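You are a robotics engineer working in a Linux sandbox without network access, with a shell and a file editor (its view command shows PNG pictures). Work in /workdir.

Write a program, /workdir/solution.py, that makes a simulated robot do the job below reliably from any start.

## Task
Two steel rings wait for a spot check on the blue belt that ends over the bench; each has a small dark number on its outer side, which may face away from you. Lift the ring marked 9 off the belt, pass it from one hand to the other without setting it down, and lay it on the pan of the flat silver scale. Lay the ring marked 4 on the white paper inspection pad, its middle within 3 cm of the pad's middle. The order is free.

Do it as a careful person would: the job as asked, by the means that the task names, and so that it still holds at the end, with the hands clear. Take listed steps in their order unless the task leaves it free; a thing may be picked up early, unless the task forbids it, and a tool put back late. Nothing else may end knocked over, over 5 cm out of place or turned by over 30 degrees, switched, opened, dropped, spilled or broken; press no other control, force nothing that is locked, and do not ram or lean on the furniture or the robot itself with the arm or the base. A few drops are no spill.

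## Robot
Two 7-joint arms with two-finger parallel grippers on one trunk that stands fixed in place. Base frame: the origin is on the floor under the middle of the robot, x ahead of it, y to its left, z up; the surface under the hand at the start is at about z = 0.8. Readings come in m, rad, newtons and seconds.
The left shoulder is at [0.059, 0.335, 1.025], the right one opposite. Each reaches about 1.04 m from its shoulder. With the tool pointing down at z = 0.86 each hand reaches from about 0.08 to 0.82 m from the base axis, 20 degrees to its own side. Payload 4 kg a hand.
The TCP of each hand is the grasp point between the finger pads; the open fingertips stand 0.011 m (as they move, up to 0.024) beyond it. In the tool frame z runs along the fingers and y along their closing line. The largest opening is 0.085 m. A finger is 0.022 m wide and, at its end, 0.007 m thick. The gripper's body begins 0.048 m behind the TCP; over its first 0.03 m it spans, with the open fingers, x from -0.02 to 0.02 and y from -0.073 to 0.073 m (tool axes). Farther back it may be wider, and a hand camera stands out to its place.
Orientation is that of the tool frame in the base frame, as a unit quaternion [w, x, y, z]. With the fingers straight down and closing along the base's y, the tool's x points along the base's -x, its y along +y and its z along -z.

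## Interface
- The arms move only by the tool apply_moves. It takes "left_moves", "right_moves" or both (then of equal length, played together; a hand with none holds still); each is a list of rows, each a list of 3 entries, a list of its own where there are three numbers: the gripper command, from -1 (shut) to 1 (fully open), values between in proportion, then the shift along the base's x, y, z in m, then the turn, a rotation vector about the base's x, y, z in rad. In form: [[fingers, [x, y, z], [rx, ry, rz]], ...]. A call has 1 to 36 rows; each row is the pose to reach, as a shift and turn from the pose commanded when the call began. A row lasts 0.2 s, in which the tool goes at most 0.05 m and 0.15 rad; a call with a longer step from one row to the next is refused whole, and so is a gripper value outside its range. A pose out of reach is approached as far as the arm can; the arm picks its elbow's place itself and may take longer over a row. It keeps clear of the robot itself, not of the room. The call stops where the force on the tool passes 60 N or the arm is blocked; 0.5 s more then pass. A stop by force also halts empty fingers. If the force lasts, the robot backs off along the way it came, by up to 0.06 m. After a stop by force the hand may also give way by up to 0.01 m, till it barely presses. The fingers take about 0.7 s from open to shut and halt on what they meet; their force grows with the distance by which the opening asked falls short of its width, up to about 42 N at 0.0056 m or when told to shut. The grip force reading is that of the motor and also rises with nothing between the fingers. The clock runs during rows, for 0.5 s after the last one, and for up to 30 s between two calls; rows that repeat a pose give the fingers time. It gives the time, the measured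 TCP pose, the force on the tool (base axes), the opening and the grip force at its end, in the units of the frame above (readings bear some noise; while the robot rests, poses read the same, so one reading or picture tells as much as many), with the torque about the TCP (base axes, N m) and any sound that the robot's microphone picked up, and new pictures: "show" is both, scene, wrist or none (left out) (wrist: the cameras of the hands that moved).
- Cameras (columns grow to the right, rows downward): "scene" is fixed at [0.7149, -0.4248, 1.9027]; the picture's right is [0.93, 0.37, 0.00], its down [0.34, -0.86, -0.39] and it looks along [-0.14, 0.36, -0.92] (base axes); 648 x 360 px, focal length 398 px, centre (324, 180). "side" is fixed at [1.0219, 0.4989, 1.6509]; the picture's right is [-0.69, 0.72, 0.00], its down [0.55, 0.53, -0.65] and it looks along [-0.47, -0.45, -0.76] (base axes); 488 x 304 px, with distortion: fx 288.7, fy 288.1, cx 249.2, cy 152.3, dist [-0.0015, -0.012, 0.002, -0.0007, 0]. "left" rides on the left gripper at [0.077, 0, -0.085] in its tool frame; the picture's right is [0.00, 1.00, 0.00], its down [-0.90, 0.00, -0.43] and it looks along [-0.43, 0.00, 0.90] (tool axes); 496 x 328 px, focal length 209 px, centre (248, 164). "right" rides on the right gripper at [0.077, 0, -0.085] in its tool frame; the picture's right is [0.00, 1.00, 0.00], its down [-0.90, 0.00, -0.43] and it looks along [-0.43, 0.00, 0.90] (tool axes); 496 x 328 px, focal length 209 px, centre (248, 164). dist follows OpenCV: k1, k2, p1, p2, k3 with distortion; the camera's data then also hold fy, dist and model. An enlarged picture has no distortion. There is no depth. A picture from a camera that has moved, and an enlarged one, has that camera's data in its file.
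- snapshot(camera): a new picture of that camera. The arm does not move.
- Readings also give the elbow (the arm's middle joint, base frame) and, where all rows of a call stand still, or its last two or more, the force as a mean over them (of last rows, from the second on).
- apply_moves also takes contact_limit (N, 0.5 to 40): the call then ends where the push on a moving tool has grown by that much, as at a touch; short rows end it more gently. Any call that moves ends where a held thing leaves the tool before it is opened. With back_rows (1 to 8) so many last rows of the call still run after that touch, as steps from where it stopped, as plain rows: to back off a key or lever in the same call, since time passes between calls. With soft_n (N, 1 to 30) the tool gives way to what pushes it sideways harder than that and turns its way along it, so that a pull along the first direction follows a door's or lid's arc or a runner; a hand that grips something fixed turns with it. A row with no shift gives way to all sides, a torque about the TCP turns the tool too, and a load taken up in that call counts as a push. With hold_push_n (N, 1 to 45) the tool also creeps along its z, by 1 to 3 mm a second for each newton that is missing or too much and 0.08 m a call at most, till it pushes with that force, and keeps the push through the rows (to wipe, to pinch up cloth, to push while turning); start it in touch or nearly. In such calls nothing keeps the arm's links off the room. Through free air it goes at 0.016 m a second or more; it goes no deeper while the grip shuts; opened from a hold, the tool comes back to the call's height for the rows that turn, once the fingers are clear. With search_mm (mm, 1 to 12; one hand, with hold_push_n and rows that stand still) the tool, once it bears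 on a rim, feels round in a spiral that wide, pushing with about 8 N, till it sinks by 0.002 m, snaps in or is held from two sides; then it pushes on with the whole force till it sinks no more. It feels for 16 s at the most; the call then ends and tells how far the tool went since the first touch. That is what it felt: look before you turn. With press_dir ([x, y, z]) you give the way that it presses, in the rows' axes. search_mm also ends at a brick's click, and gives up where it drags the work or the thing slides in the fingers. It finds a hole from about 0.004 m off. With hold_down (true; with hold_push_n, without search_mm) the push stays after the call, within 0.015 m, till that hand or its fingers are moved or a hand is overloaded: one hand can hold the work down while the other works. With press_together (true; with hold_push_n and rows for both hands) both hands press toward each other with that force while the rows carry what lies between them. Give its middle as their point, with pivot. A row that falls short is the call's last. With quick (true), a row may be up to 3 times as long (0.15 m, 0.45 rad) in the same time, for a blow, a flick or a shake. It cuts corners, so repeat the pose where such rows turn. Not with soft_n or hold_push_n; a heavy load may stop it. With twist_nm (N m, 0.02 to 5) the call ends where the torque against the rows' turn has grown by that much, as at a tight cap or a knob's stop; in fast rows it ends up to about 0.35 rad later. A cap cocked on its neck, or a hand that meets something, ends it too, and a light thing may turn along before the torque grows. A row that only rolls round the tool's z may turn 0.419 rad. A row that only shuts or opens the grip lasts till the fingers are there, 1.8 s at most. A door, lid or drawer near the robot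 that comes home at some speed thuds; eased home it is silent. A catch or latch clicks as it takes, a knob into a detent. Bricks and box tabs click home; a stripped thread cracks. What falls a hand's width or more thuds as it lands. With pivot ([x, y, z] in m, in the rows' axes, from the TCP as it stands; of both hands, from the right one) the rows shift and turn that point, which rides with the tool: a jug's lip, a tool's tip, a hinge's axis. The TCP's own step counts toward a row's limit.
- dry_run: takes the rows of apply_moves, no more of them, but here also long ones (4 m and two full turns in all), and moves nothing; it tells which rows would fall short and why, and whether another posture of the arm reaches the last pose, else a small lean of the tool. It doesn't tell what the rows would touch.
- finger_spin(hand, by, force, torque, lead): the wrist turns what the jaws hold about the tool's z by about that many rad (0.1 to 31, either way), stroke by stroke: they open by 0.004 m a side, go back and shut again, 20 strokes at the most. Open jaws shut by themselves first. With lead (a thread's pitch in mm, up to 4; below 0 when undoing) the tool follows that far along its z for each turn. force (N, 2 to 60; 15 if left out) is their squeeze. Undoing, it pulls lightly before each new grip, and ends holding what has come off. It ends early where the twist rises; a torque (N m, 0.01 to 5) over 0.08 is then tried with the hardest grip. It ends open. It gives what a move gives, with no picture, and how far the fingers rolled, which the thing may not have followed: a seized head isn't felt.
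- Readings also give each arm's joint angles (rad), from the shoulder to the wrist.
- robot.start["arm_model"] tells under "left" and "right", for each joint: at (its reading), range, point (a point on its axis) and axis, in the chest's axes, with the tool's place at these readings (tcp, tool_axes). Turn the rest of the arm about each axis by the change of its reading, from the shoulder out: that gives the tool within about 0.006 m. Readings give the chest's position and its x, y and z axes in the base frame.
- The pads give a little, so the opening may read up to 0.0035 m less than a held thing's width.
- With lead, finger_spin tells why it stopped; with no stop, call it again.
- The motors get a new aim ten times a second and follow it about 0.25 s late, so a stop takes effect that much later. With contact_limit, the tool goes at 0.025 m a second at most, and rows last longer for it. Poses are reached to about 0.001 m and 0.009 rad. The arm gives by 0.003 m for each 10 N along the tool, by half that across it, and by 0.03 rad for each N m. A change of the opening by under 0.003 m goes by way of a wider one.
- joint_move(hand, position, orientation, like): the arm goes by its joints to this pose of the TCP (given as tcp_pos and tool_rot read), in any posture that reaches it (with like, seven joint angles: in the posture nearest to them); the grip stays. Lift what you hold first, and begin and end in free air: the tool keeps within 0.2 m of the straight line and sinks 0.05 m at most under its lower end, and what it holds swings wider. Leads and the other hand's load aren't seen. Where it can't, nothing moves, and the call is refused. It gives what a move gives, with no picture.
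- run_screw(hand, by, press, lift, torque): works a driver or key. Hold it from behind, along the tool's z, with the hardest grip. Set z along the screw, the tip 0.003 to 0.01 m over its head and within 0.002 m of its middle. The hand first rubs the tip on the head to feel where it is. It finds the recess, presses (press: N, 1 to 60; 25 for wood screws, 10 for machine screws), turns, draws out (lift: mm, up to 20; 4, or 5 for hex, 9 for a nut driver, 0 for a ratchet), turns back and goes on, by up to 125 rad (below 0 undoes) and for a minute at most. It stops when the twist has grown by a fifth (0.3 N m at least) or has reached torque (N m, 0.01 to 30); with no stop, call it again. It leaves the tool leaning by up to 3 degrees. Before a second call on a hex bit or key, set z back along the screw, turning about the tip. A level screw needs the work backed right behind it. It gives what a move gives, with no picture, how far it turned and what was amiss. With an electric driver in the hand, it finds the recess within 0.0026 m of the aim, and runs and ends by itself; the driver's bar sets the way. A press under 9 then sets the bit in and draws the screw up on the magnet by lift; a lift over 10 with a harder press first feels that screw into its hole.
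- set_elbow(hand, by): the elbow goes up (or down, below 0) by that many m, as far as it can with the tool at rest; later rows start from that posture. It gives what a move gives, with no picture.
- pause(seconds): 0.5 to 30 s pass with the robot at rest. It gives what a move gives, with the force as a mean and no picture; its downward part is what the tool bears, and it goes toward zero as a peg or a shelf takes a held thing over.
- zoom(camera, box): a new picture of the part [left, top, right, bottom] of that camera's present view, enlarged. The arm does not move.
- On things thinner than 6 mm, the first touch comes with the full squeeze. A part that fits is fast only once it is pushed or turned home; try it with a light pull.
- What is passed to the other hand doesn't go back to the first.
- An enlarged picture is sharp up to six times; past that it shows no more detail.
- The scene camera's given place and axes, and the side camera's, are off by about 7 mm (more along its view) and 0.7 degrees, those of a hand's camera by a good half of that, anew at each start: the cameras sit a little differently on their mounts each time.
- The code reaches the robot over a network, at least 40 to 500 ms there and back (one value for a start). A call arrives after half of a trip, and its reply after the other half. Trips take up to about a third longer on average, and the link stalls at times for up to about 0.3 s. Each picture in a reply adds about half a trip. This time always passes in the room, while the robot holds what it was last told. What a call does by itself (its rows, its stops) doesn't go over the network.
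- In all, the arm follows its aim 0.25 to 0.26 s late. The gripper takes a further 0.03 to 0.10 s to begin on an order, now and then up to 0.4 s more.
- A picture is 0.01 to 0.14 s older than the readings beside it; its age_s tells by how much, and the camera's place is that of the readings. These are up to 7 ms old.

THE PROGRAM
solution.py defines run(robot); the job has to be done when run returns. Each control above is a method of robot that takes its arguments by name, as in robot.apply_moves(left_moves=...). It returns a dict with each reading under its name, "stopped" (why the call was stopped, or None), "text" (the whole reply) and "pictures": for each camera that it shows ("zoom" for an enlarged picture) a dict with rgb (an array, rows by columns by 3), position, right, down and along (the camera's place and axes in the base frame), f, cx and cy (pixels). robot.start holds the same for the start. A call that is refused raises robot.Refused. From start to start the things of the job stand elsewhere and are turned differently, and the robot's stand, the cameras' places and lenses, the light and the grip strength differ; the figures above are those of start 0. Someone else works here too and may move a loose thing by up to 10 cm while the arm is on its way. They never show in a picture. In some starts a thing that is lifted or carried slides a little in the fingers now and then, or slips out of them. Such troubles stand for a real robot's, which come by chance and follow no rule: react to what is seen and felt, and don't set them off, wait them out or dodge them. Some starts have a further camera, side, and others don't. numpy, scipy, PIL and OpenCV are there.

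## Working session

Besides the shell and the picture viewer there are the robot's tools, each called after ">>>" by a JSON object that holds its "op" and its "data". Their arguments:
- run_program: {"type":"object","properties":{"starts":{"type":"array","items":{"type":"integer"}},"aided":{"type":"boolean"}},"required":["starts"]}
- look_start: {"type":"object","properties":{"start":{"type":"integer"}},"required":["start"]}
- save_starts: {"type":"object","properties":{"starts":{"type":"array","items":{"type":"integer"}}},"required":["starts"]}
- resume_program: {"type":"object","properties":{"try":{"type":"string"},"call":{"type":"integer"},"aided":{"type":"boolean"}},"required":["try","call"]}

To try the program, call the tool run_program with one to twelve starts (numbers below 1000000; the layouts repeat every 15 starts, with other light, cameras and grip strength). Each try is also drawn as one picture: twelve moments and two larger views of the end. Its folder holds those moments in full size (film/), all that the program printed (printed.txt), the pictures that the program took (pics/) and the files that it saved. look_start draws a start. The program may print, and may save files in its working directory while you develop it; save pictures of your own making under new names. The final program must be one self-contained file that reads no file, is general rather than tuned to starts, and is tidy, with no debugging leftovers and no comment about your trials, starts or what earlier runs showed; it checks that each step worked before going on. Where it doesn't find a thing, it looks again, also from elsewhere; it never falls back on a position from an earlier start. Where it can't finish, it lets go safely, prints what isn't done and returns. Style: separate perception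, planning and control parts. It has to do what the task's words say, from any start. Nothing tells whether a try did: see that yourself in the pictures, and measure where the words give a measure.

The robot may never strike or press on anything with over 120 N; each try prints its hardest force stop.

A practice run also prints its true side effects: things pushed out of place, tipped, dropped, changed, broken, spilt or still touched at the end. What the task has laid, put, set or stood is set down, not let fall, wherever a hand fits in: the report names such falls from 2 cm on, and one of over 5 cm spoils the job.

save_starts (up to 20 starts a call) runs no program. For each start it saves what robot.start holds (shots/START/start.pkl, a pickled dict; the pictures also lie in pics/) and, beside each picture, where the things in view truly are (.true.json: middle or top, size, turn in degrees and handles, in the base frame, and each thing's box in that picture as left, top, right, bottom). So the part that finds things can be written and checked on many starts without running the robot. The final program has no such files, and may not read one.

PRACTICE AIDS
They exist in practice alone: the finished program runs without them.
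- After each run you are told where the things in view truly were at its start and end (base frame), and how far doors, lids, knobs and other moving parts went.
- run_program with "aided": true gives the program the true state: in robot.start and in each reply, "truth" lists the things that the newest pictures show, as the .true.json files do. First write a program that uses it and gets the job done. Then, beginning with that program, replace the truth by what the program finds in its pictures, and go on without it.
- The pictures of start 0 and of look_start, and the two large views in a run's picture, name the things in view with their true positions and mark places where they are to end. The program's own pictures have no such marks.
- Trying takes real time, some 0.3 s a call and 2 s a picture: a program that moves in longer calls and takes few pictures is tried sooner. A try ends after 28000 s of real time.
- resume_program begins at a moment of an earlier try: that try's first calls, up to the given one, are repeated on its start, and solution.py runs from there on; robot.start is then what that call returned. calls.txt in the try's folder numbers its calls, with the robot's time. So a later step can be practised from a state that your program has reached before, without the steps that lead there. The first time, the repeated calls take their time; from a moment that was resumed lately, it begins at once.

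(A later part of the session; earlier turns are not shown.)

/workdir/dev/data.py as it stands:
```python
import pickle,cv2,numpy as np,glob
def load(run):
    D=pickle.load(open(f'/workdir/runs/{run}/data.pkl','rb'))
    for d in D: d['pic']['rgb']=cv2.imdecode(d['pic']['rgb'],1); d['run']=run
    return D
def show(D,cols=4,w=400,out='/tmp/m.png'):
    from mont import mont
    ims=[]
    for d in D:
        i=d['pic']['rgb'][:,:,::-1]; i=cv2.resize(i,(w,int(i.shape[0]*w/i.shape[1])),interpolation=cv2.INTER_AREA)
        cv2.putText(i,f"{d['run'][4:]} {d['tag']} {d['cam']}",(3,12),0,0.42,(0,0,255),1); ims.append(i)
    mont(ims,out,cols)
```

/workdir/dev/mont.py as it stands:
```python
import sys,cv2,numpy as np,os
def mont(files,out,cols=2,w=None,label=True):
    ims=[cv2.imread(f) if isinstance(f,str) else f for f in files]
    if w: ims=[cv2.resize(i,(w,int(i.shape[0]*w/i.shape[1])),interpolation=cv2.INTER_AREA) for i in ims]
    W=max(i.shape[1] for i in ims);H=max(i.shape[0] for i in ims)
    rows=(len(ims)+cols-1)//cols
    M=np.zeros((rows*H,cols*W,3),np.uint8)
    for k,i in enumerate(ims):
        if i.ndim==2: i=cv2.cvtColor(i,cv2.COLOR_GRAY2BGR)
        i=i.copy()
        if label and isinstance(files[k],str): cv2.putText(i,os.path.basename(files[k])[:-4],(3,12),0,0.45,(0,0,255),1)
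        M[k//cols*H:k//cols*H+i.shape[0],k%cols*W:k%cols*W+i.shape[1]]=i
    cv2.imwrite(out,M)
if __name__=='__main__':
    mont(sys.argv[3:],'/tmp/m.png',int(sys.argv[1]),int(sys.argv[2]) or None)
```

```bash
cd /workdir; cat src/6_control.py
```

```text
# ---------------------------------------------------------------- control

class Eye:
    """A fixed camera."""

    def __init__(self, robot, name):
        self.robot, self.name = robot, name
        self.first = View.of(robot.start["pictures"][name])

    def present(self):
        """The camera as it stands, with an old picture."""
        return self.first

    def _view(self, picture):
        return View.of(picture)

    def look(self):
        return self._view(self.robot.snapshot(camera=self.name)["pictures"][self.name])

    def look_at(self, point, radius):
        """An enlarged view of a ball around the point, or None if that is outside the picture."""
        view = self.present()
        if not view.shows(point):
            return None
        depth, distance = view.pose.inward(point)[2], np.linalg.norm(point - view.pose.p)
        half = view.size / 2 * np.clip(2 * view.focal * radius * distance / depth ** 2 / view.size[1], 1 / 6, 1)
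        middle = np.clip(view.pixels(point), half, view.size - half)
        box = np.r_[middle - half, middle + half].round().astype(int)
        return self._view(self.robot.zoom(camera=self.name, box=box.tolist())["pictures"]["zoom"])


class HandEye(Eye):
    """A hand's camera, whose place on the hand is found from the fingers in its picture."""

    def __init__(self, robot, hand):
        super().__init__(robot, hand.side)
        self.hand, self.mount, self.score = hand, hand.pose.inverse().times(self.first.pose), 0.0
        self.calibrate(self.first)

    def calibrate(self, view):
        offset, score = camera_offset(view, self.hand.pose)
        if score > self.score:
            self.mount, self.score = Pose(self.mount.outward(offset), self.mount.R), score

    def present(self, tool=None):
        return replace(self.first, pose=(tool or self.hand.pose).times(self.mount))

    def _view(self, picture):
        view = View.of(picture)
        return replace(view, pose=Pose(self.hand.pose.outward(self.mount.p), view.pose.R))

    def look_past_hand(self):
        return self.look().without(self.hand.pose.outward(self.hand.body()))


class Hand:
    """One arm with its gripper and camera."""
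    SWING_Z = Cell.HIGHEST + 0.11

    def __init__(self, robot, side, readings, cell, rest, bench_heading):
        self.robot, self.side, self.readings, self.cell = robot, side, readings, cell
        self.rest, self.bench_heading = rest, bench_heading
        self.model = ArmModel(robot.start, side)
        self.rest_joints = self.model.posture(rest)
        self.aim, self.asked_opening = self.pose, FULL_OPENING
        self.ring = self.grip = self.held_width = None
        self.eye = HandEye(robot, self)

    def read(self, name):
        return np.array(self.readings[f"{self.side}_{name}"])

    @property
    def pose(self):
        return Pose(self.read("tcp_pos"), Rotation.from_quat(np.roll(self.read("tool_rot"), -1)).as_matrix())

    @property
    def heading(self):
        return heading_of(self.aim.R[:, 1]) + 90

    def body(self):
        """Points of the hand and what it holds, in the tool's frame."""
        points = hand_points(round(float(np.clip(self.read("width"), 0, FULL_OPENING)), 3))
        return points if self.ring is None else np.vstack([points, self.grip.inward(RING_POINTS)])

    def held_pose(self):
        ring = self.pose.times(self.grip.inverse())
        return leaning_frame(ring.p, ring.R[:, 2])

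    # Moves

    def _call(self, control, goal, **arguments):
        """Run a control that should end at the goal. Gives the reason if it did not."""
        try:
            reply = control(**arguments)
        except self.robot.Refused as refusal:
            raise Failure(f"a move of the {self.side} hand was refused: {refusal}") from None
        self.readings.update(reply)
        shift, rotation = self.pose.way_to(goal)
        short = np.linalg.norm(shift) > 0.008 or np.linalg.norm(rotation) > 0.05
        reason = reply["stopped"] or ("it fell short" if short else None)
        self.aim = self.pose if reason else goal
        return reason

    def _play(self, steps, **options):
        fingers = 2 * self.asked_opening / FULL_OPENING - 1
        rows = [[fingers, *(part.tolist() for part in self.aim.way_to(step))] for step in steps]
        return self._call(self.robot.apply_moves, steps[-1], **{f"{self.side}_moves": rows}, **options)

    def _confirm(self, reason):
        self.check_hold()
        if reason:
            raise Failure(f"the {self.side} hand did not arrive: {reason}")

    def glide(self, poses, stride=0.04):
        """Straight moves through the poses."""
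        steps = steps_between(self.aim, poses, stride, 0.13)
        steps.append(steps[-1])
        for first in range(0, len(steps), 30):
            self._confirm(self._play(steps[first:first + 30]))

    def feel(self, shift, force=5.0):
        """A slow move that ends at a touch; tells whether it did."""
        steps = steps_between(self.aim, [self.aim.shifted(shift)], 0.04, 0.13)
        touched = self._play(steps + steps[-1:], contact_limit=force) is not None
        self.check_hold()
        return touched

    def settle(self, goal):
        """Go to a pose close by and take out the error that friction in the joints leaves."""
        self.glide([goal], stride=0.015)
        for _ in range(3):
            error = goal.p - self.pose.p
            if np.linalg.norm(error) < 0.0007:
                break
            self.glide([self.aim.shifted(error)])

    def _route(self, goals, start, joints):
        route = self.cell.route(start, goals, self.body())
        return route if self.model.follow(joints, route) is not None else None

    def can_go(self, goals, by_rest=False):
        start = (self.rest, self.rest_joints) if by_rest else (self.aim, self.read("joint angles"))
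        return self._route(goals, *start) is not None

    def first_feasible(self, options):
        """From pairs of a choice and its poses, the first choice that the arm can do; direct ways come first."""
        options = [(choice, goals) for choice, goals in options]
        for by_rest in (False, True):
            for choice, goals in options:
                if self.model.within_reach(goals[-1]) and self.can_go(goals, by_rest):
                    return choice
        return None

    def travel(self, *goals):
        """Through free air and over whatever is in the way."""
        if not self.can_go(goals):
            self.lift_elbow()
        if not self.can_go(goals):
            self.swing_to_rest()
        route = self._route(goals, self.aim, self.read("joint angles"))
        if route is None:
            raise Failure(f"the {self.side} arm has no way to {goals[-1].p.round(2)}")
        self.glide(route)
        self.lift_elbow()

    def lift_elbow(self):
        best = self.model.posture(self.aim)
        sag = 0.0 if best is None else self.model.elbow_height(best) - self.read("elbow")[2]
        if sag > 0.04:
            self._call(self.robot.set_elbow, self.aim, hand=self.side, by=float(sag))
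            self.check_hold()

    def swing_to_rest(self):
        """Rise well over everything, then go by the joints into the resting posture."""
        rise = self.SWING_Z - self.aim.p[2]
        if rise > 0:
            high = [self.aim.raised(rise).shifted(-pull * bearing(self.heading)) for pull in (0, 0.1, 0.2, 0.3, -0.1)]
            routes = (self._route([pose], self.aim, self.read("joint angles")) for pose in high)
            self.glide(next(filter(None, routes), high[:1]))
        orientation = np.roll(Rotation.from_matrix(self.rest.R).as_quat(), 1)
        self._confirm(self._call(self.robot.joint_move, self.rest, hand=self.side, position=self.rest.p.tolist(),
                                 orientation=orientation.tolist(), like=self.rest_joints.tolist()))

    def park(self):
        if np.linalg.norm(self.aim.p - self.rest.p) > 0.01 or not np.allclose(self.aim.R, self.rest.R, atol=0.05):
            self.travel(self.rest)

    # Fingers

    def open_to(self, opening):
        self.asked_opening = opening
        if self._play([self.aim] * 3):
            self._play([self.aim] * 3)

    def take(self, ring, least, most):
        """Close on the ring; if the width is not in that range, open again."""
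        opening = self.asked_opening
        self.open_to(0.0)
        if not least < self.read("width") < most:
            self.open_to(opening)
            raise Failure(f"the {self.side} fingers did not close on the ring")
        self.ring, self.grip, self.held_width = ring, grip_between(ring.pose, self.pose), float(self.read("width"))
        ring.held = True

    def release(self):
        ring, self.ring = self.ring, None
        self.open_to(WALL_OPENING if self.held_width < WALL_OPENING else FULL_OPENING)
        return ring

    def check_hold(self):
        """Keep track of the held ring, and give up the step if it has left the fingers."""
        if self.ring is None:
            return
        self.ring.pose = self.held_pose()
        if self.read("width") < self.held_width - 0.005:
            self.ring.held, self.ring = False, None
            raise Failure(f"the ring slipped out of the {self.side} hand")

    def look_at_load(self):
        """Measure how the held ring lies in the fingers now."""
        guess = self.held_pose()
        view = self.eye.look_at(guess.p, 0.062)
        seen = view and fit_ring(view, guess, 0.02, lean_doubt=0.2)
        if seen:
            self.ring.pose, self.grip = seen, grip_between(seen, self.pose)


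class Job:
    """The steps of the spot check, each with its own check."""
    HOVER = 0.032
    SPAN_WIDTHS = (0.076, 0.083)
    WALL_WIDTHS = (0.007, 0.021)
    TOLERANCE = 0.02

    def __init__(self, robot):
        readings, self.cell = dict(robot.start), Cell()
        self.left = Hand(robot, "left", readings, self.cell, Pose(np.array([0.64, 0.3, 1.24]), tool_axes(0, 36)), -80)
        self.right = Hand(robot, "right", readings, self.cell,
                          Pose(np.array([0.42, -0.37, 1.14]), tool_axes(70, 28)), 70)
        self.fixed_eyes = [Eye(robot, name) for name in ("scene", "side") if name in robot.start["pictures"]]
        self.done = set()

    def other(self, hand):
        return self.right if hand is self.left else self.left

    # Looking

    def prepare(self):
        for hand in (self.right, self.left):
            hand.swing_to_rest()
            hand.eye.calibrate(hand.eye.look_at(hand.pose.p, 0.05))

    def survey_belt(self):
        """Find the belt and its two rings, the nearer one first."""
        hints = [find_belt(eye.first) for eye in self.fixed_eyes]
        spots = [belt.outward([0.11, 0, 0]) for belt in hints if belt]
        spots += [self.left.rest.p + [0, side, 0] for side in (0, 0.2, -0.2)]
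        for spot in spots:
            self.left.travel(Pose(np.r_[spot[:2], self.left.rest.p[2]], self.left.rest.R))
            view = self.left.eye.look()
            belt = find_belt(view)
            if belt and view.without(self.left.pose.outward(self.left.body())).shows(belt.outward([0.01, 0, 0])):
                self.cell.belt = belt
                break
        else:
            raise Failure("the belt was not found")
        rings = []
        for ahead in (0.0, 0.15, -0.06):
            self.left.travel(self.left.aim.shifted(ahead * belt.R[:, 0] - abs(ahead) / 2 * UP))
            for pose in self.rings_in_view(self.left.eye, belt.outward([0.3, 0, 0]), (0.3, 0.06), rings, 2):
                rings += [pose] if self.cell.on_belt(pose.p) else []
            if len(rings) >= 2:
                self.cell.rings = [Ring(pose) for pose in sorted(rings, key=lambda pose: pose.p[0])[:2]]
                return
        raise Failure("two rings were not found on the belt")

    def rings_in_view(self, eye, near, reach, known, wanted):
        """Poses of up to so many rings within reach of a place, other than the known ones."""
        view, places, found = eye.look(), [], []
        for level in (BENCH_Z + PAD.height / 2, BENCH_Z + SCALE.height, BELT_Z):
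            plane = level_frame([*near[:2], level + RING_HEIGHT])
            places += [(score, place) for place, score in circle_places(view, plane, reach, 5)
                       if abs(self.cell.support(place[None])[0] - level) < 0.014 + 0.01 * (level < BELT_Z)]
        for _, place in sorted(places, key=lambda item: -item[0])[:6]:
            if len(found) < wanted and all(level_distance(place, pose.p) > 0.05 for pose in known + found):
                close = eye.look_at(place, 0.06)
                pose = close and fit_ring(close, level_frame(place).raised(-RING_HEIGHT / 2), 0.015)
                if pose and all(level_distance(pose.p, other.p) > 0.03 for other in known + found):
                    found.append(pose)
        return found

    def viewpoint(self, hand, target, azimuth):
        """A pose in which the hand's camera sees the target from that side, or None."""
        options = []
        for out, heading, tilt in itertools.product((0.21, 0.13), (0, -25, 25, -50, 50, -75), (45, 35, 55, 20, 5)):
            axes = tool_axes(heading, tilt)
            tool = Pose(target + out * bearing(azimuth) + 0.22 * UP - axes @ hand.eye.mount.p, axes)
            view = hand.eye.present(tool)
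            pixels = view.pixels(target + 1.2 * RING_POINTS[::20])
            in_front = np.all((pixels > 0) & (pixels < view.size * [1, 0.56]))
            between_fingers = np.all((pixels > view.size * [0.38, 0]) & (pixels < view.size * [0.62, 0.88]))
            if (in_front or between_fingers) and self.cell.clearance(tool.outward(hand.body()), 0.03) > 0.04:
                options.append((tool, [tool]))
        return hand.first_feasible(options)

    def read_numbers(self):
        """Look at the rings from one side after the other until their numbers are clear."""
        near, far = self.cell.rings

        def evidence(eye):
            total = 0.0
            for ring, sign in ((near, 1), (far, -1)):
                view = eye.look_at(ring.pose.p, 0.065)
                pose = view and fit_ring(view, ring.pose, 0.035)
                total += sign * digit_evidence(read_digit(view, pose)) if pose else 0.0
            return total

        near_is_nine = sum(evidence(eye) for eye in [self.left.eye] + self.fixed_eyes)
        for ring, azimuth in itertools.product((near, far), (180, -100, 90, 0, -50, 135, 45, -140)):
            if abs(near_is_nine) >= 1:
                break
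            tool = self.viewpoint(self.left, ring.pose.p, azimuth)
            if tool:
                self.left.travel(tool)
                near_is_nine += evidence(self.left.eye)
        if abs(near_is_nine) < 0.3:
            raise Failure("the numbers could not be read")
        near.number, far.number = (9, 4) if near_is_nine > 0 else (4, 9)

    def spot_slab(self, slab, view, near=None):
        """Look for the slab near a pose, or all over the bench; tells whether it was found."""
        anywhere = level_frame([self.cell.belt.p[0] - 0.08, -0.05, BENCH_Z])
        top = find_slab(view, slab, near or anywhere, 0.13 if near else (0.22, 0.5))
        if top:
            self.cell.tops[slab] = top
        return top is not None

    def search_slab(self, slab):
        """Look for the slab all over the bench, with the fixed cameras and then with a free hand."""
        if any(self.spot_slab(slab, eye.look()) for eye in self.fixed_eyes):
            return
        for hand in (self.right, self.left):
            if hand.ring is None and self.other(hand).ring is None:
                self.other(hand).park()
            for y in ((-0.37, -0.2) if hand is self.right else (0.3, 0.15)) if hand.ring is None else ():
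                hand.travel(Pose(np.array([0.42, y, 1.14]), tool_axes(hand.bench_heading, 30)))
                found = self.spot_slab(slab, hand.eye.look_past_hand())
                hand.park()
                if found:
                    return
        raise Failure(f"the {slab.name} was not found")

    def look_down_on(self, hand, place, height):
        """Bring the empty hand's camera about that high over a place."""
        natural = 0 if self.cell.on_belt(place) else hand.bench_heading
        options = []
        for heading, tilt in itertools.product(headings_near(natural, 90)[::2], (30, 45, 15)):
            axes = tool_axes(heading, tilt)
            sight = axes @ hand.eye.mount.R[:, 2]
            tool = Pose(place + sight * height / sight[2] - axes @ hand.eye.mount.p, axes)
            if self.cell.clearance(tool.outward(hand.body()), 0.02) > 0.025:
                options.append((tool, [tool]))
        tool = hand.first_feasible(options)
        if tool:
            hand.travel(tool)
        return tool is not None

    def search_ring(self, hand, ring):
        """Find a ring that is not where it was last seen."""
        others = [other.pose for other in self.cell.rings if other is not ring]
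        last, belt = np.r_[ring.pose.p[:2], min(ring.pose.p[2], BELT_Z + RING_HEIGHT)], self.cell.belt
        spots = [(last, 0.25)] + [(belt.outward(spot), 0.36) for spot in (
            (-0.1, -0.2, -0.06), (0.25, 0, 0.02), (-0.1, 0.1, -0.06), (-0.1, -0.5, -0.06))]
        for spot, height in spots:
            eyes = [hand.eye] if self.look_down_on(hand, spot, height) else []
            for eye in eyes + self.fixed_eyes:
                for pose in self.rings_in_view(eye, spot, 0.22, others, 1):
                    ring.pose = pose
                    return
        raise Failure(f"ring {ring.number} was not found")

    # Handling

    def choose_grip(self, hand, ring):
        """Heading and grip for taking a ring that lies somewhere."""
        on_belt = self.cell.on_belt(ring.pose.p)
        tilts = (53, 57, 35, 20) if ring.number == 9 and not ring.passed else (35, 45, 53, 57, 20)
        headings = headings_near(0, 40) if on_belt else headings_near(hand.bench_heading, 110)
        options = []
        for tilt, gap, heading in itertools.product(tilts, (0.005, 0.012), headings):
            tool = tool_for(ring.pose, heading, span_grip(tilt, gap))
            if self.cell.clearance(tool.outward(hand_points(FULL_OPENING)), 0.003, but=ring) > 0.001:
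                options.append(((heading, span_grip(tilt, gap)), [tool.raised(self.HOVER + 0.01), tool]))
        choice = hand.first_feasible(options)
        if choice is None:
            raise Failure(f"there is no room to take ring {ring.number}")
        return choice

    def pick(self, hand, ring):
        self.other(hand).park()
        hand.open_to(FULL_OPENING)
        others = [other.pose for other in self.cell.rings if other is not ring]
        for _ in range(6):
            heading, grip = self.choose_grip(hand, ring)
            hand.travel(tool_for(ring.pose, heading, grip).raised(self.HOVER))
            view = hand.eye.look_at(ring.pose.p, 0.065)
            seen = view and fit_ring(view, ring.pose, 0.02)
            if not seen or any(level_distance(seen.p, other.p) < 0.03 for other in others):
                self.search_ring(hand, ring)
                continue
            moved, ring.pose = np.linalg.norm(seen.p - ring.pose.p), seen
            if moved < 0.007:
                break
        else:
            raise Failure(f"ring {ring.number} did not stay in view")
        hand.settle(tool_for(ring.pose, heading, grip).raised(self.HOVER))
        if hand.feel(-self.HOVER * UP):
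            raise Failure(f"the fingers met something on their way around ring {ring.number}")
        hand.take(ring, *self.SPAN_WIDTHS)
        hand.glide([hand.aim.raised(0.03).backed(0.008)], stride=0.01)

    def carry_off_belt(self, hand):
        """Along the belt's middle and over its end, so that the ring stays over flat ground."""
        belt, ring = self.cell.belt, hand.ring
        along = belt.inward(ring.pose.p)[0]
        stations = [(0.14, -20)] * int(along > 0.17) + [(-0.07, -70)] * int(along > -0.06)
        if ring.pose.p[2] > BELT_Z and stations:
            hand.travel(*(tool_for(level_frame(belt.outward([x, 0, 0.05])), heading, hand.grip)
                          for x, heading in stations))

    def hand_over(self, ring):
        giver, taker = self.left, self.right
        self.carry_off_belt(giver)
        place = level_frame(self.cell.free_places()[0]).raised(0.045)
        giver.travel(tool_for(place, giver.bench_heading, giver.grip))
        giver.look_at_load()
        if taking_grip(giver.grip) is None:
            self.set_down(giver, place.raised(-0.045), giver.bench_heading)
            raise Failure("the ring lay in the fingers so that the other hand had no room")
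        if lean_of(ring.pose) > 4:
            giver.travel(tool_for(place, giver.bench_heading, giver.grip))
        turn_by, grip = taking_grip(giver.grip)
        heading = giver.bench_heading + turn_by
        taker.open_to(WALL_OPENING)
        taker.travel(tool_for(ring.pose, heading, grip).backed(0.1))
        for distance in (0.06, self.HOVER):
            giver.look_at_load()
            taker.glide([tool_for(ring.pose, heading, grip).backed(distance)], stride=0.02)
            giver.check_hold()
        giver.look_at_load()
        taker.settle(tool_for(ring.pose, heading, grip).backed(self.HOVER))
        if taker.feel(self.HOVER * taker.aim.R[:, 2]):
            raise Failure("the taking hand met something")
        giver.check_hold()
        taker.take(ring, *self.WALL_WIDTHS)
        giver.release()
        taker.check_hold()
        ring.passed = True
        giver.glide([giver.aim.backed(0.055)], stride=0.012)
        giver.glide([giver.aim.backed(0.06).raised(0.04)])
        taker.check_hold()

    def choose_laying(self, hand, seat):
        """The heading at which the hand can lay its ring at the seat."""
        options = []
        for room in (0.015, 0.004):
            for heading in headings_near(hand.bench_heading, 80):
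                tool = tool_for(seat, heading, hand.grip)
                if self.cell.clearance(tool.outward(hand.body()), room) > -0.002:
                    options.append((heading, [tool.raised(0.03), tool]))
        heading = hand.first_feasible(options)
        if heading is None:
            raise Failure(f"there is no room to lay ring {hand.ring.number} down")
        return heading

    def set_down(self, hand, seat, heading):
        """Lower the held ring until it is borne, let go, and rise."""
        hand.glide([tool_for(seat.raised(0.014), heading, hand.grip)], stride=0.015)
        if not hand.feel(-0.022 * UP, force=4.0):
            raise Failure("nothing bore the ring")
        hand.release().held = False
        hand.glide([hand.aim.raised(0.05)], stride=0.015)

    def lay(self, hand, slab):
        self.carry_off_belt(hand)
        self.other(hand).park()
        for attempt in range(3):
            seat = self.cell.seat(slab)
            heading = self.choose_laying(hand, seat)
            outlook = seat.raised(0.07 + 0.04 * attempt).shifted(-0.11 * bearing(heading))
            hand.travel(tool_for(outlook, heading, hand.grip))
            if not self.spot_slab(slab, hand.eye.look_past_hand(), self.cell.tops[slab]):
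                self.search_slab(slab)
            hand.look_at_load()
            seat = self.cell.seat(slab)
            heading = self.choose_laying(hand, seat)
            hand.travel(tool_for(seat.raised(0.03), heading, hand.grip))
            if not slab_has_left(hand.eye.look_past_hand(), slab, self.cell.tops[slab]):
                break
        hand.look_at_load()
        self.set_down(hand, seat, heading)

    def inspect(self, hand, ring, slab):
        """See that the ring lies flat in its place on the slab."""
        self.other(hand).park()
        hand.open_to(FULL_OPENING)
        self.look_down_on(hand, ring.pose.p, 0.27)
        if not self.spot_slab(slab, hand.eye.look_past_hand(), self.cell.tops[slab]):
            self.search_slab(slab)
        view = hand.eye.look_at(ring.pose.p, 0.065)
        seen = view and fit_ring(view, ring.pose, 0.02)
        if seen:
            ring.pose = seen
        else:
            self.search_ring(hand, ring)
        offset = ring.pose.p - self.cell.seat(slab).p
        if np.hypot(*offset[:2]) > self.TOLERANCE or lean_of(ring.pose) > 5:
            raise Failure(f"ring {ring.number} lies {100 * np.hypot(*offset[:2]):.1f} cm off its place")

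    def back_off(self):
        """After a failed step, draw empty hands back from whatever they are at."""
        for hand in (self.right, self.left):
            with suppress(Failure):
                hand.check_hold()
        for hand in (self.right, self.left):
            if hand.ring is None and hand.aim.p[2] < Cell.HIGHEST:
                with suppress(Failure):
                    hand.open_to(hand.asked_opening or FULL_OPENING)
                    narrow = hand.asked_opening < FULL_OPENING
                    hand.glide([hand.aim.backed(0.07) if narrow else hand.aim.raised(0.04).backed(0.01)], stride=0.015)

    def deliver(self, ring):
        """Bring a ring to its place, taking up the work again from wherever a step has failed."""
        slab = SCALE if ring.number == 9 else PAD
        self.done.discard(ring.number)
        for _ in range(8):
            try:
                hand = self.right if ring.passed else self.left
                if not ring.held:
                    self.pick(hand, ring)
                if ring.number == 9 and not ring.passed:
                    self.hand_over(ring)
                    hand = self.right
                self.lay(hand, slab)
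                self.inspect(hand, ring, slab)
                self.done.add(ring.number)
                return
            except Failure as trouble:
                print(f"Ring {ring.number}: {trouble}; trying again.")
                self.back_off()
        self.let_go()

    def let_go(self):
        """Set down whatever is still held."""
        for hand in (self.right, self.left):
            for _ in range(2 * (hand.ring is not None)):
                with suppress(Failure):
                    if hand.ring and not hand.feel(-0.16 * UP, force=4.0):
                        continue
                    if hand.ring:
                        hand.release().held = False
        self.back_off()

    def work(self):
        self.prepare()
        self.survey_belt()
        for slab in (PAD, SCALE):
            self.search_slab(slab)
        self.read_numbers()
        for ring in self.cell.rings:
            self.deliver(ring)
        first = self.cell.rings[0]
        if first.number in self.done:
            try:
                self.inspect(*((self.right, first, SCALE) if first.number == 9 else (self.left, first, PAD)))
            except Failure as trouble:
                print(f"Ring {first.number}: {trouble}; trying again.")
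                self.deliver(first)


def run(robot):
    job = Job(robot)
    try:
        job.work()
    except Failure as trouble:
        print(f"Stopped: {trouble}.")
        job.let_go()
    for hand in (job.left, job.right):
        with suppress(Failure):
            hand.park()
    for number, place in ((9, "passed from hand to hand and laid on the scale"), (4, "laid on the inspection pad")):
        print(f"Ring {number} was {place}." if number in job.done else f"Not done: ring {number} was not {place}.")
```

```bash
cd /workdir; cat src/3_digits.py | cut -c1-200; cat dev/trace.py; cat dev/lib.py; ls runs; ls runs/009_start13
```

```text
# Pen strokes of upright digits of height 1, as (right, down), in two handwritings each.
DIGITS = [
    (4, [[(0.04, 0), (-0.24, 0.67), (0.23, 0.65)], [(0.09, 0.28), (0.08, 1)]]),
    (4, [[(0.1, 1), (0.1, 0), (-0.28, 0.66), (0.25, 0.66)]]),
    (9, [[(0.1, 0.42), (-0.09, 0.44), (-0.18, 0.33), (-0.21, 0.18), (-0.11, 0.06), (-0.02, 0.01), (0.14, 0.08),
          (0.19, 0.16), (0.12, 0.46), (0.08, 0.58), (-0.06, 0.78), (-0.23, 1)]]),
    (9, [[(0.2, 0.36), (0, 0.48), (-0.16, 0.42), (-0.22, 0.24), (-0.14, 0.06), (0, 0), (0.14, 0.05),
          (0.21, 0.2), (0.18, 0.7), (0.08, 1)]]),
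]
WALL_SPACING = 0.0004


@functools.cache
def digit_templates():
    templates, fine = [], 4
    for (digit, strokes), height, slant, width in itertools.product(
            DIGITS, (0.013, 0.015, 0.017, 0.019), (-0.15, 0.0, 0.15, 0.3, 0.45, 0.6), (1.0, 1.25)):
        canvas = np.zeros((56 * fine, 46 * fine), np.uint8)
        for stroke in strokes:
            right, down = (np.array(stroke) - (0, 0.5)).T
            points = np.column_stack([width * right - slant * down, down]) * height / WALL_SPACING + (23, 28)
            cv2.polylines(canvas, [np.round(points * fine).astype(np.int32)], False, 255, 3 * fine)
        template = cv2.resize(canvas, (46, 56), interpolation=cv2.INTER_AREA).astype(np.float32)
        templates.append((digit, cv2.GaussianBlur(template, (0, 0), 1.0)))
    return templates


def wall_ink(view, ring):
    """How much darker than its surroundings the ring's outer wall is, unrolled as far as it faces the camera."""
    eye = ring.inward(view.pose.p)
    half = np.degrees(np.arccos(min(1.0, RING_RADIUS / np.hypot(*eye[:2])))) - 15
    if half < 25:
        return None
    angles = heading_of(eye) + np.arange(-half, half, np.degrees(WALL_SPACING / RING_RADIUS))
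    heights = RING_HEIGHT / 2 - np.arange(0.002, RING_HEIGHT - 0.002, WALL_SPACING)
    points = ring.outward(RING_RADIUS * bearing(angles) + heights[:, None, None] * UP)
    grey = cv2.GaussianBlur(log_grey(view.colours(points)), (0, 0), 0.9)
    ground = cv2.morphologyEx(grey, cv2.MORPH_CLOSE, cv2.getStructuringElement(cv2.MORPH_ELLIPSE, (11, 11)))
    return np.clip(ground - grey - 0.02, 0, 0.35) * view.shows(points)


def read_digit(view, ring):
    """How well a 4 and a 9 match the likeliest mark on the ring's wall, as {digit: correlation}."""
    ink = wall_ink(view, ring)
    if ink is None:
        return {4: 0.0, 9: 0.0}
    ink = np.pad(ink, ((7, 7), (10, 10))).astype(np.float32)
    grain = np.random.default_rng(0).normal(0, 0.006, ink.shape).astype(np.float32)
    along = {4: 0.0, 9: 0.0}
    for digit, template in digit_templates():
        along[digit] = np.maximum(along[digit], cv2.matchTemplate(ink + grain, template, cv2.TM_CCOEFF_NORMED).max(0))
    best = np.maximum(along[4], along[9]).argmax()
    return {digit: float(scores[max(0, best - 12):best + 13].max()) for digit, scores in along.items()}


def digit_evidence(scores):
    """Above zero for a 9 and below for a 4; a clear reading weighs 1 or more, a bare wall nothing."""
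    quality = np.clip((max(scores.values()) - 0.6) / 0.2, 0, 1)
    return float(quality * np.clip((scores[9] - scores[4]) / 0.15, -1.5, 1.5))


# ---- development trace (not part of the final program)
import time as _time, sys as _sys
np.set_printoptions(suppress=True, linewidth=200, precision=3)
_log = open('trace.txt', 'w') if __name__ != 'lib' else _sys.stdout
def _say(*a):
    print(*a, file=_log); _log.flush()
def _fmt(x):
    if isinstance(x, Pose): return f"P{x.p.round(4)}lean{lean_of(x):.1f}h{heading_of(x.R[:,0]):.0f}"
    if isinstance(x, Ring): return f"ring{x.number}@{_fmt(x.pose)}"
    if isinstance(x, Hand): return x.side
    if isinstance(x, Eye): return 'eye:' + x.name
    if isinstance(x, Slab): return x.name
    if isinstance(x, (View, Job)): return ''
    if isinstance(x, (list, tuple)): return '[' + ','.join(_fmt(y) for y in x) + ']'
    if isinstance(x, dict): return str({k: round(v, 2) for k, v in x.items()})
    if isinstance(x, np.ndarray): return str(x.round(3))
    if isinstance(x, float): return f"{x:.3f}"
    return str(x)
def _wrap(f, name, enter):
    def g(*a, **k):
        if enter: _say('>>', name, *map(_fmt, a))
        t = _time.process_time(); r = f(*a, **k)
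        if not enter or r is not None: _say('   ', name, *(map(_fmt, a) if not enter else ()), '->', _fmt(r), f'({_time.process_time()-t:.1f}s)')
        return r
    return g
for _n in 'survey_belt read_numbers search_slab search_ring pick hand_over lay inspect back_off let_go set_down carry_off_belt'.split():
    setattr(Job, _n, _wrap(getattr(Job, _n), _n, True))
for _n in 'choose_grip choose_laying viewpoint'.split():
    setattr(Job, _n, _wrap(getattr(Job, _n), _n, False))
for _n in 'fit_ring read_digit find_slab slab_has_left find_belt camera_offset taking_grip'.split():
    globals()[_n] = _wrap(globals()[_n], _n, False)
_call0 = Hand._call
def _call(self, control, goal, **k):
    try:
        r = _call0(self, control, goal, **k)
    except Failure as e:
        _say('  REFUSED', e); raise
    rd = self.readings; rows = k.get(self.side + '_moves')
    _say(f"  {self.side[0].upper()} t{rd['time']:.1f}", f"rows{len(rows)}" if rows else getattr(control, '__name__', '?') + str(k.get('by', '')), 'feel' * ('contact_limit' in k), goal.p.round(3),
         f"h{self.heading:.0f} t{180-lean_of(goal):.0f}", 'err', (self.pose.way_to(goal)[0] * 1000).round(1), 'q', self.read('joint angles').round(1),
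         f"el{self.read('elbow')[2]:.2f} w{self.read('width')}", 'F', self.read('force'), (r or '')[:110], [l for l in rd['text'].split('\n') if 'heard' in l] or '')
    return r
Hand._call = _call
_load0 = Hand.look_at_load
def _load(self):
    _load0(self); _say('    GRIP', self.side, (self.grip.p * 1000).round(1), f'tilt{180-lean_of(self.grip):.1f} roll{np.degrees(self.grip.R[2,1]):.1f}')
Hand.look_at_load = _load
import sys,os,glob,pickle,time
sys.path.insert(0,'/workdir/dev')
_src=''.join(open(f).read() for f in sorted(glob.glob('/workdir/src/[0-9]*.py')))
open('/tmp/all.py','w').write(_src)
exec(compile(_src,'/tmp/all.py','exec'))
from data import load,show
from mont import mont
np.set_printoptions(suppress=True,linewidth=200,precision=4)
RUNS=[os.path.basename(os.path.dirname(f)) for f in sorted(glob.glob('/workdir/runs/00[67]*/data.pkl'))]
def true_rings(d):
    return [t for t in d['truth'] if t['name']=='steel ring']
def label(i,t):
    i=np.ascontiguousarray(np.clip(i,0,255).astype(np.uint8))
    i=cv2.cvtColor(i,cv2.COLOR_GRAY2BGR) if i.ndim==2 else np.ascontiguousarray(i[:,:,::-1])
    cv2.putText(i,t,(2,11),0,0.4,(0,0,255),1); return i
002_start1
003_start4
004_start10
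005_start10
006_start1
006_start9
007_start0
007_start2
007_start3
007_start5
007_start6
007_start7
008_start2
009_start1
009_start11
009_start13
009_start14
009_start9
calls.txt
film
film.png
pics
printed.txt
solution.py
trace.txt
```

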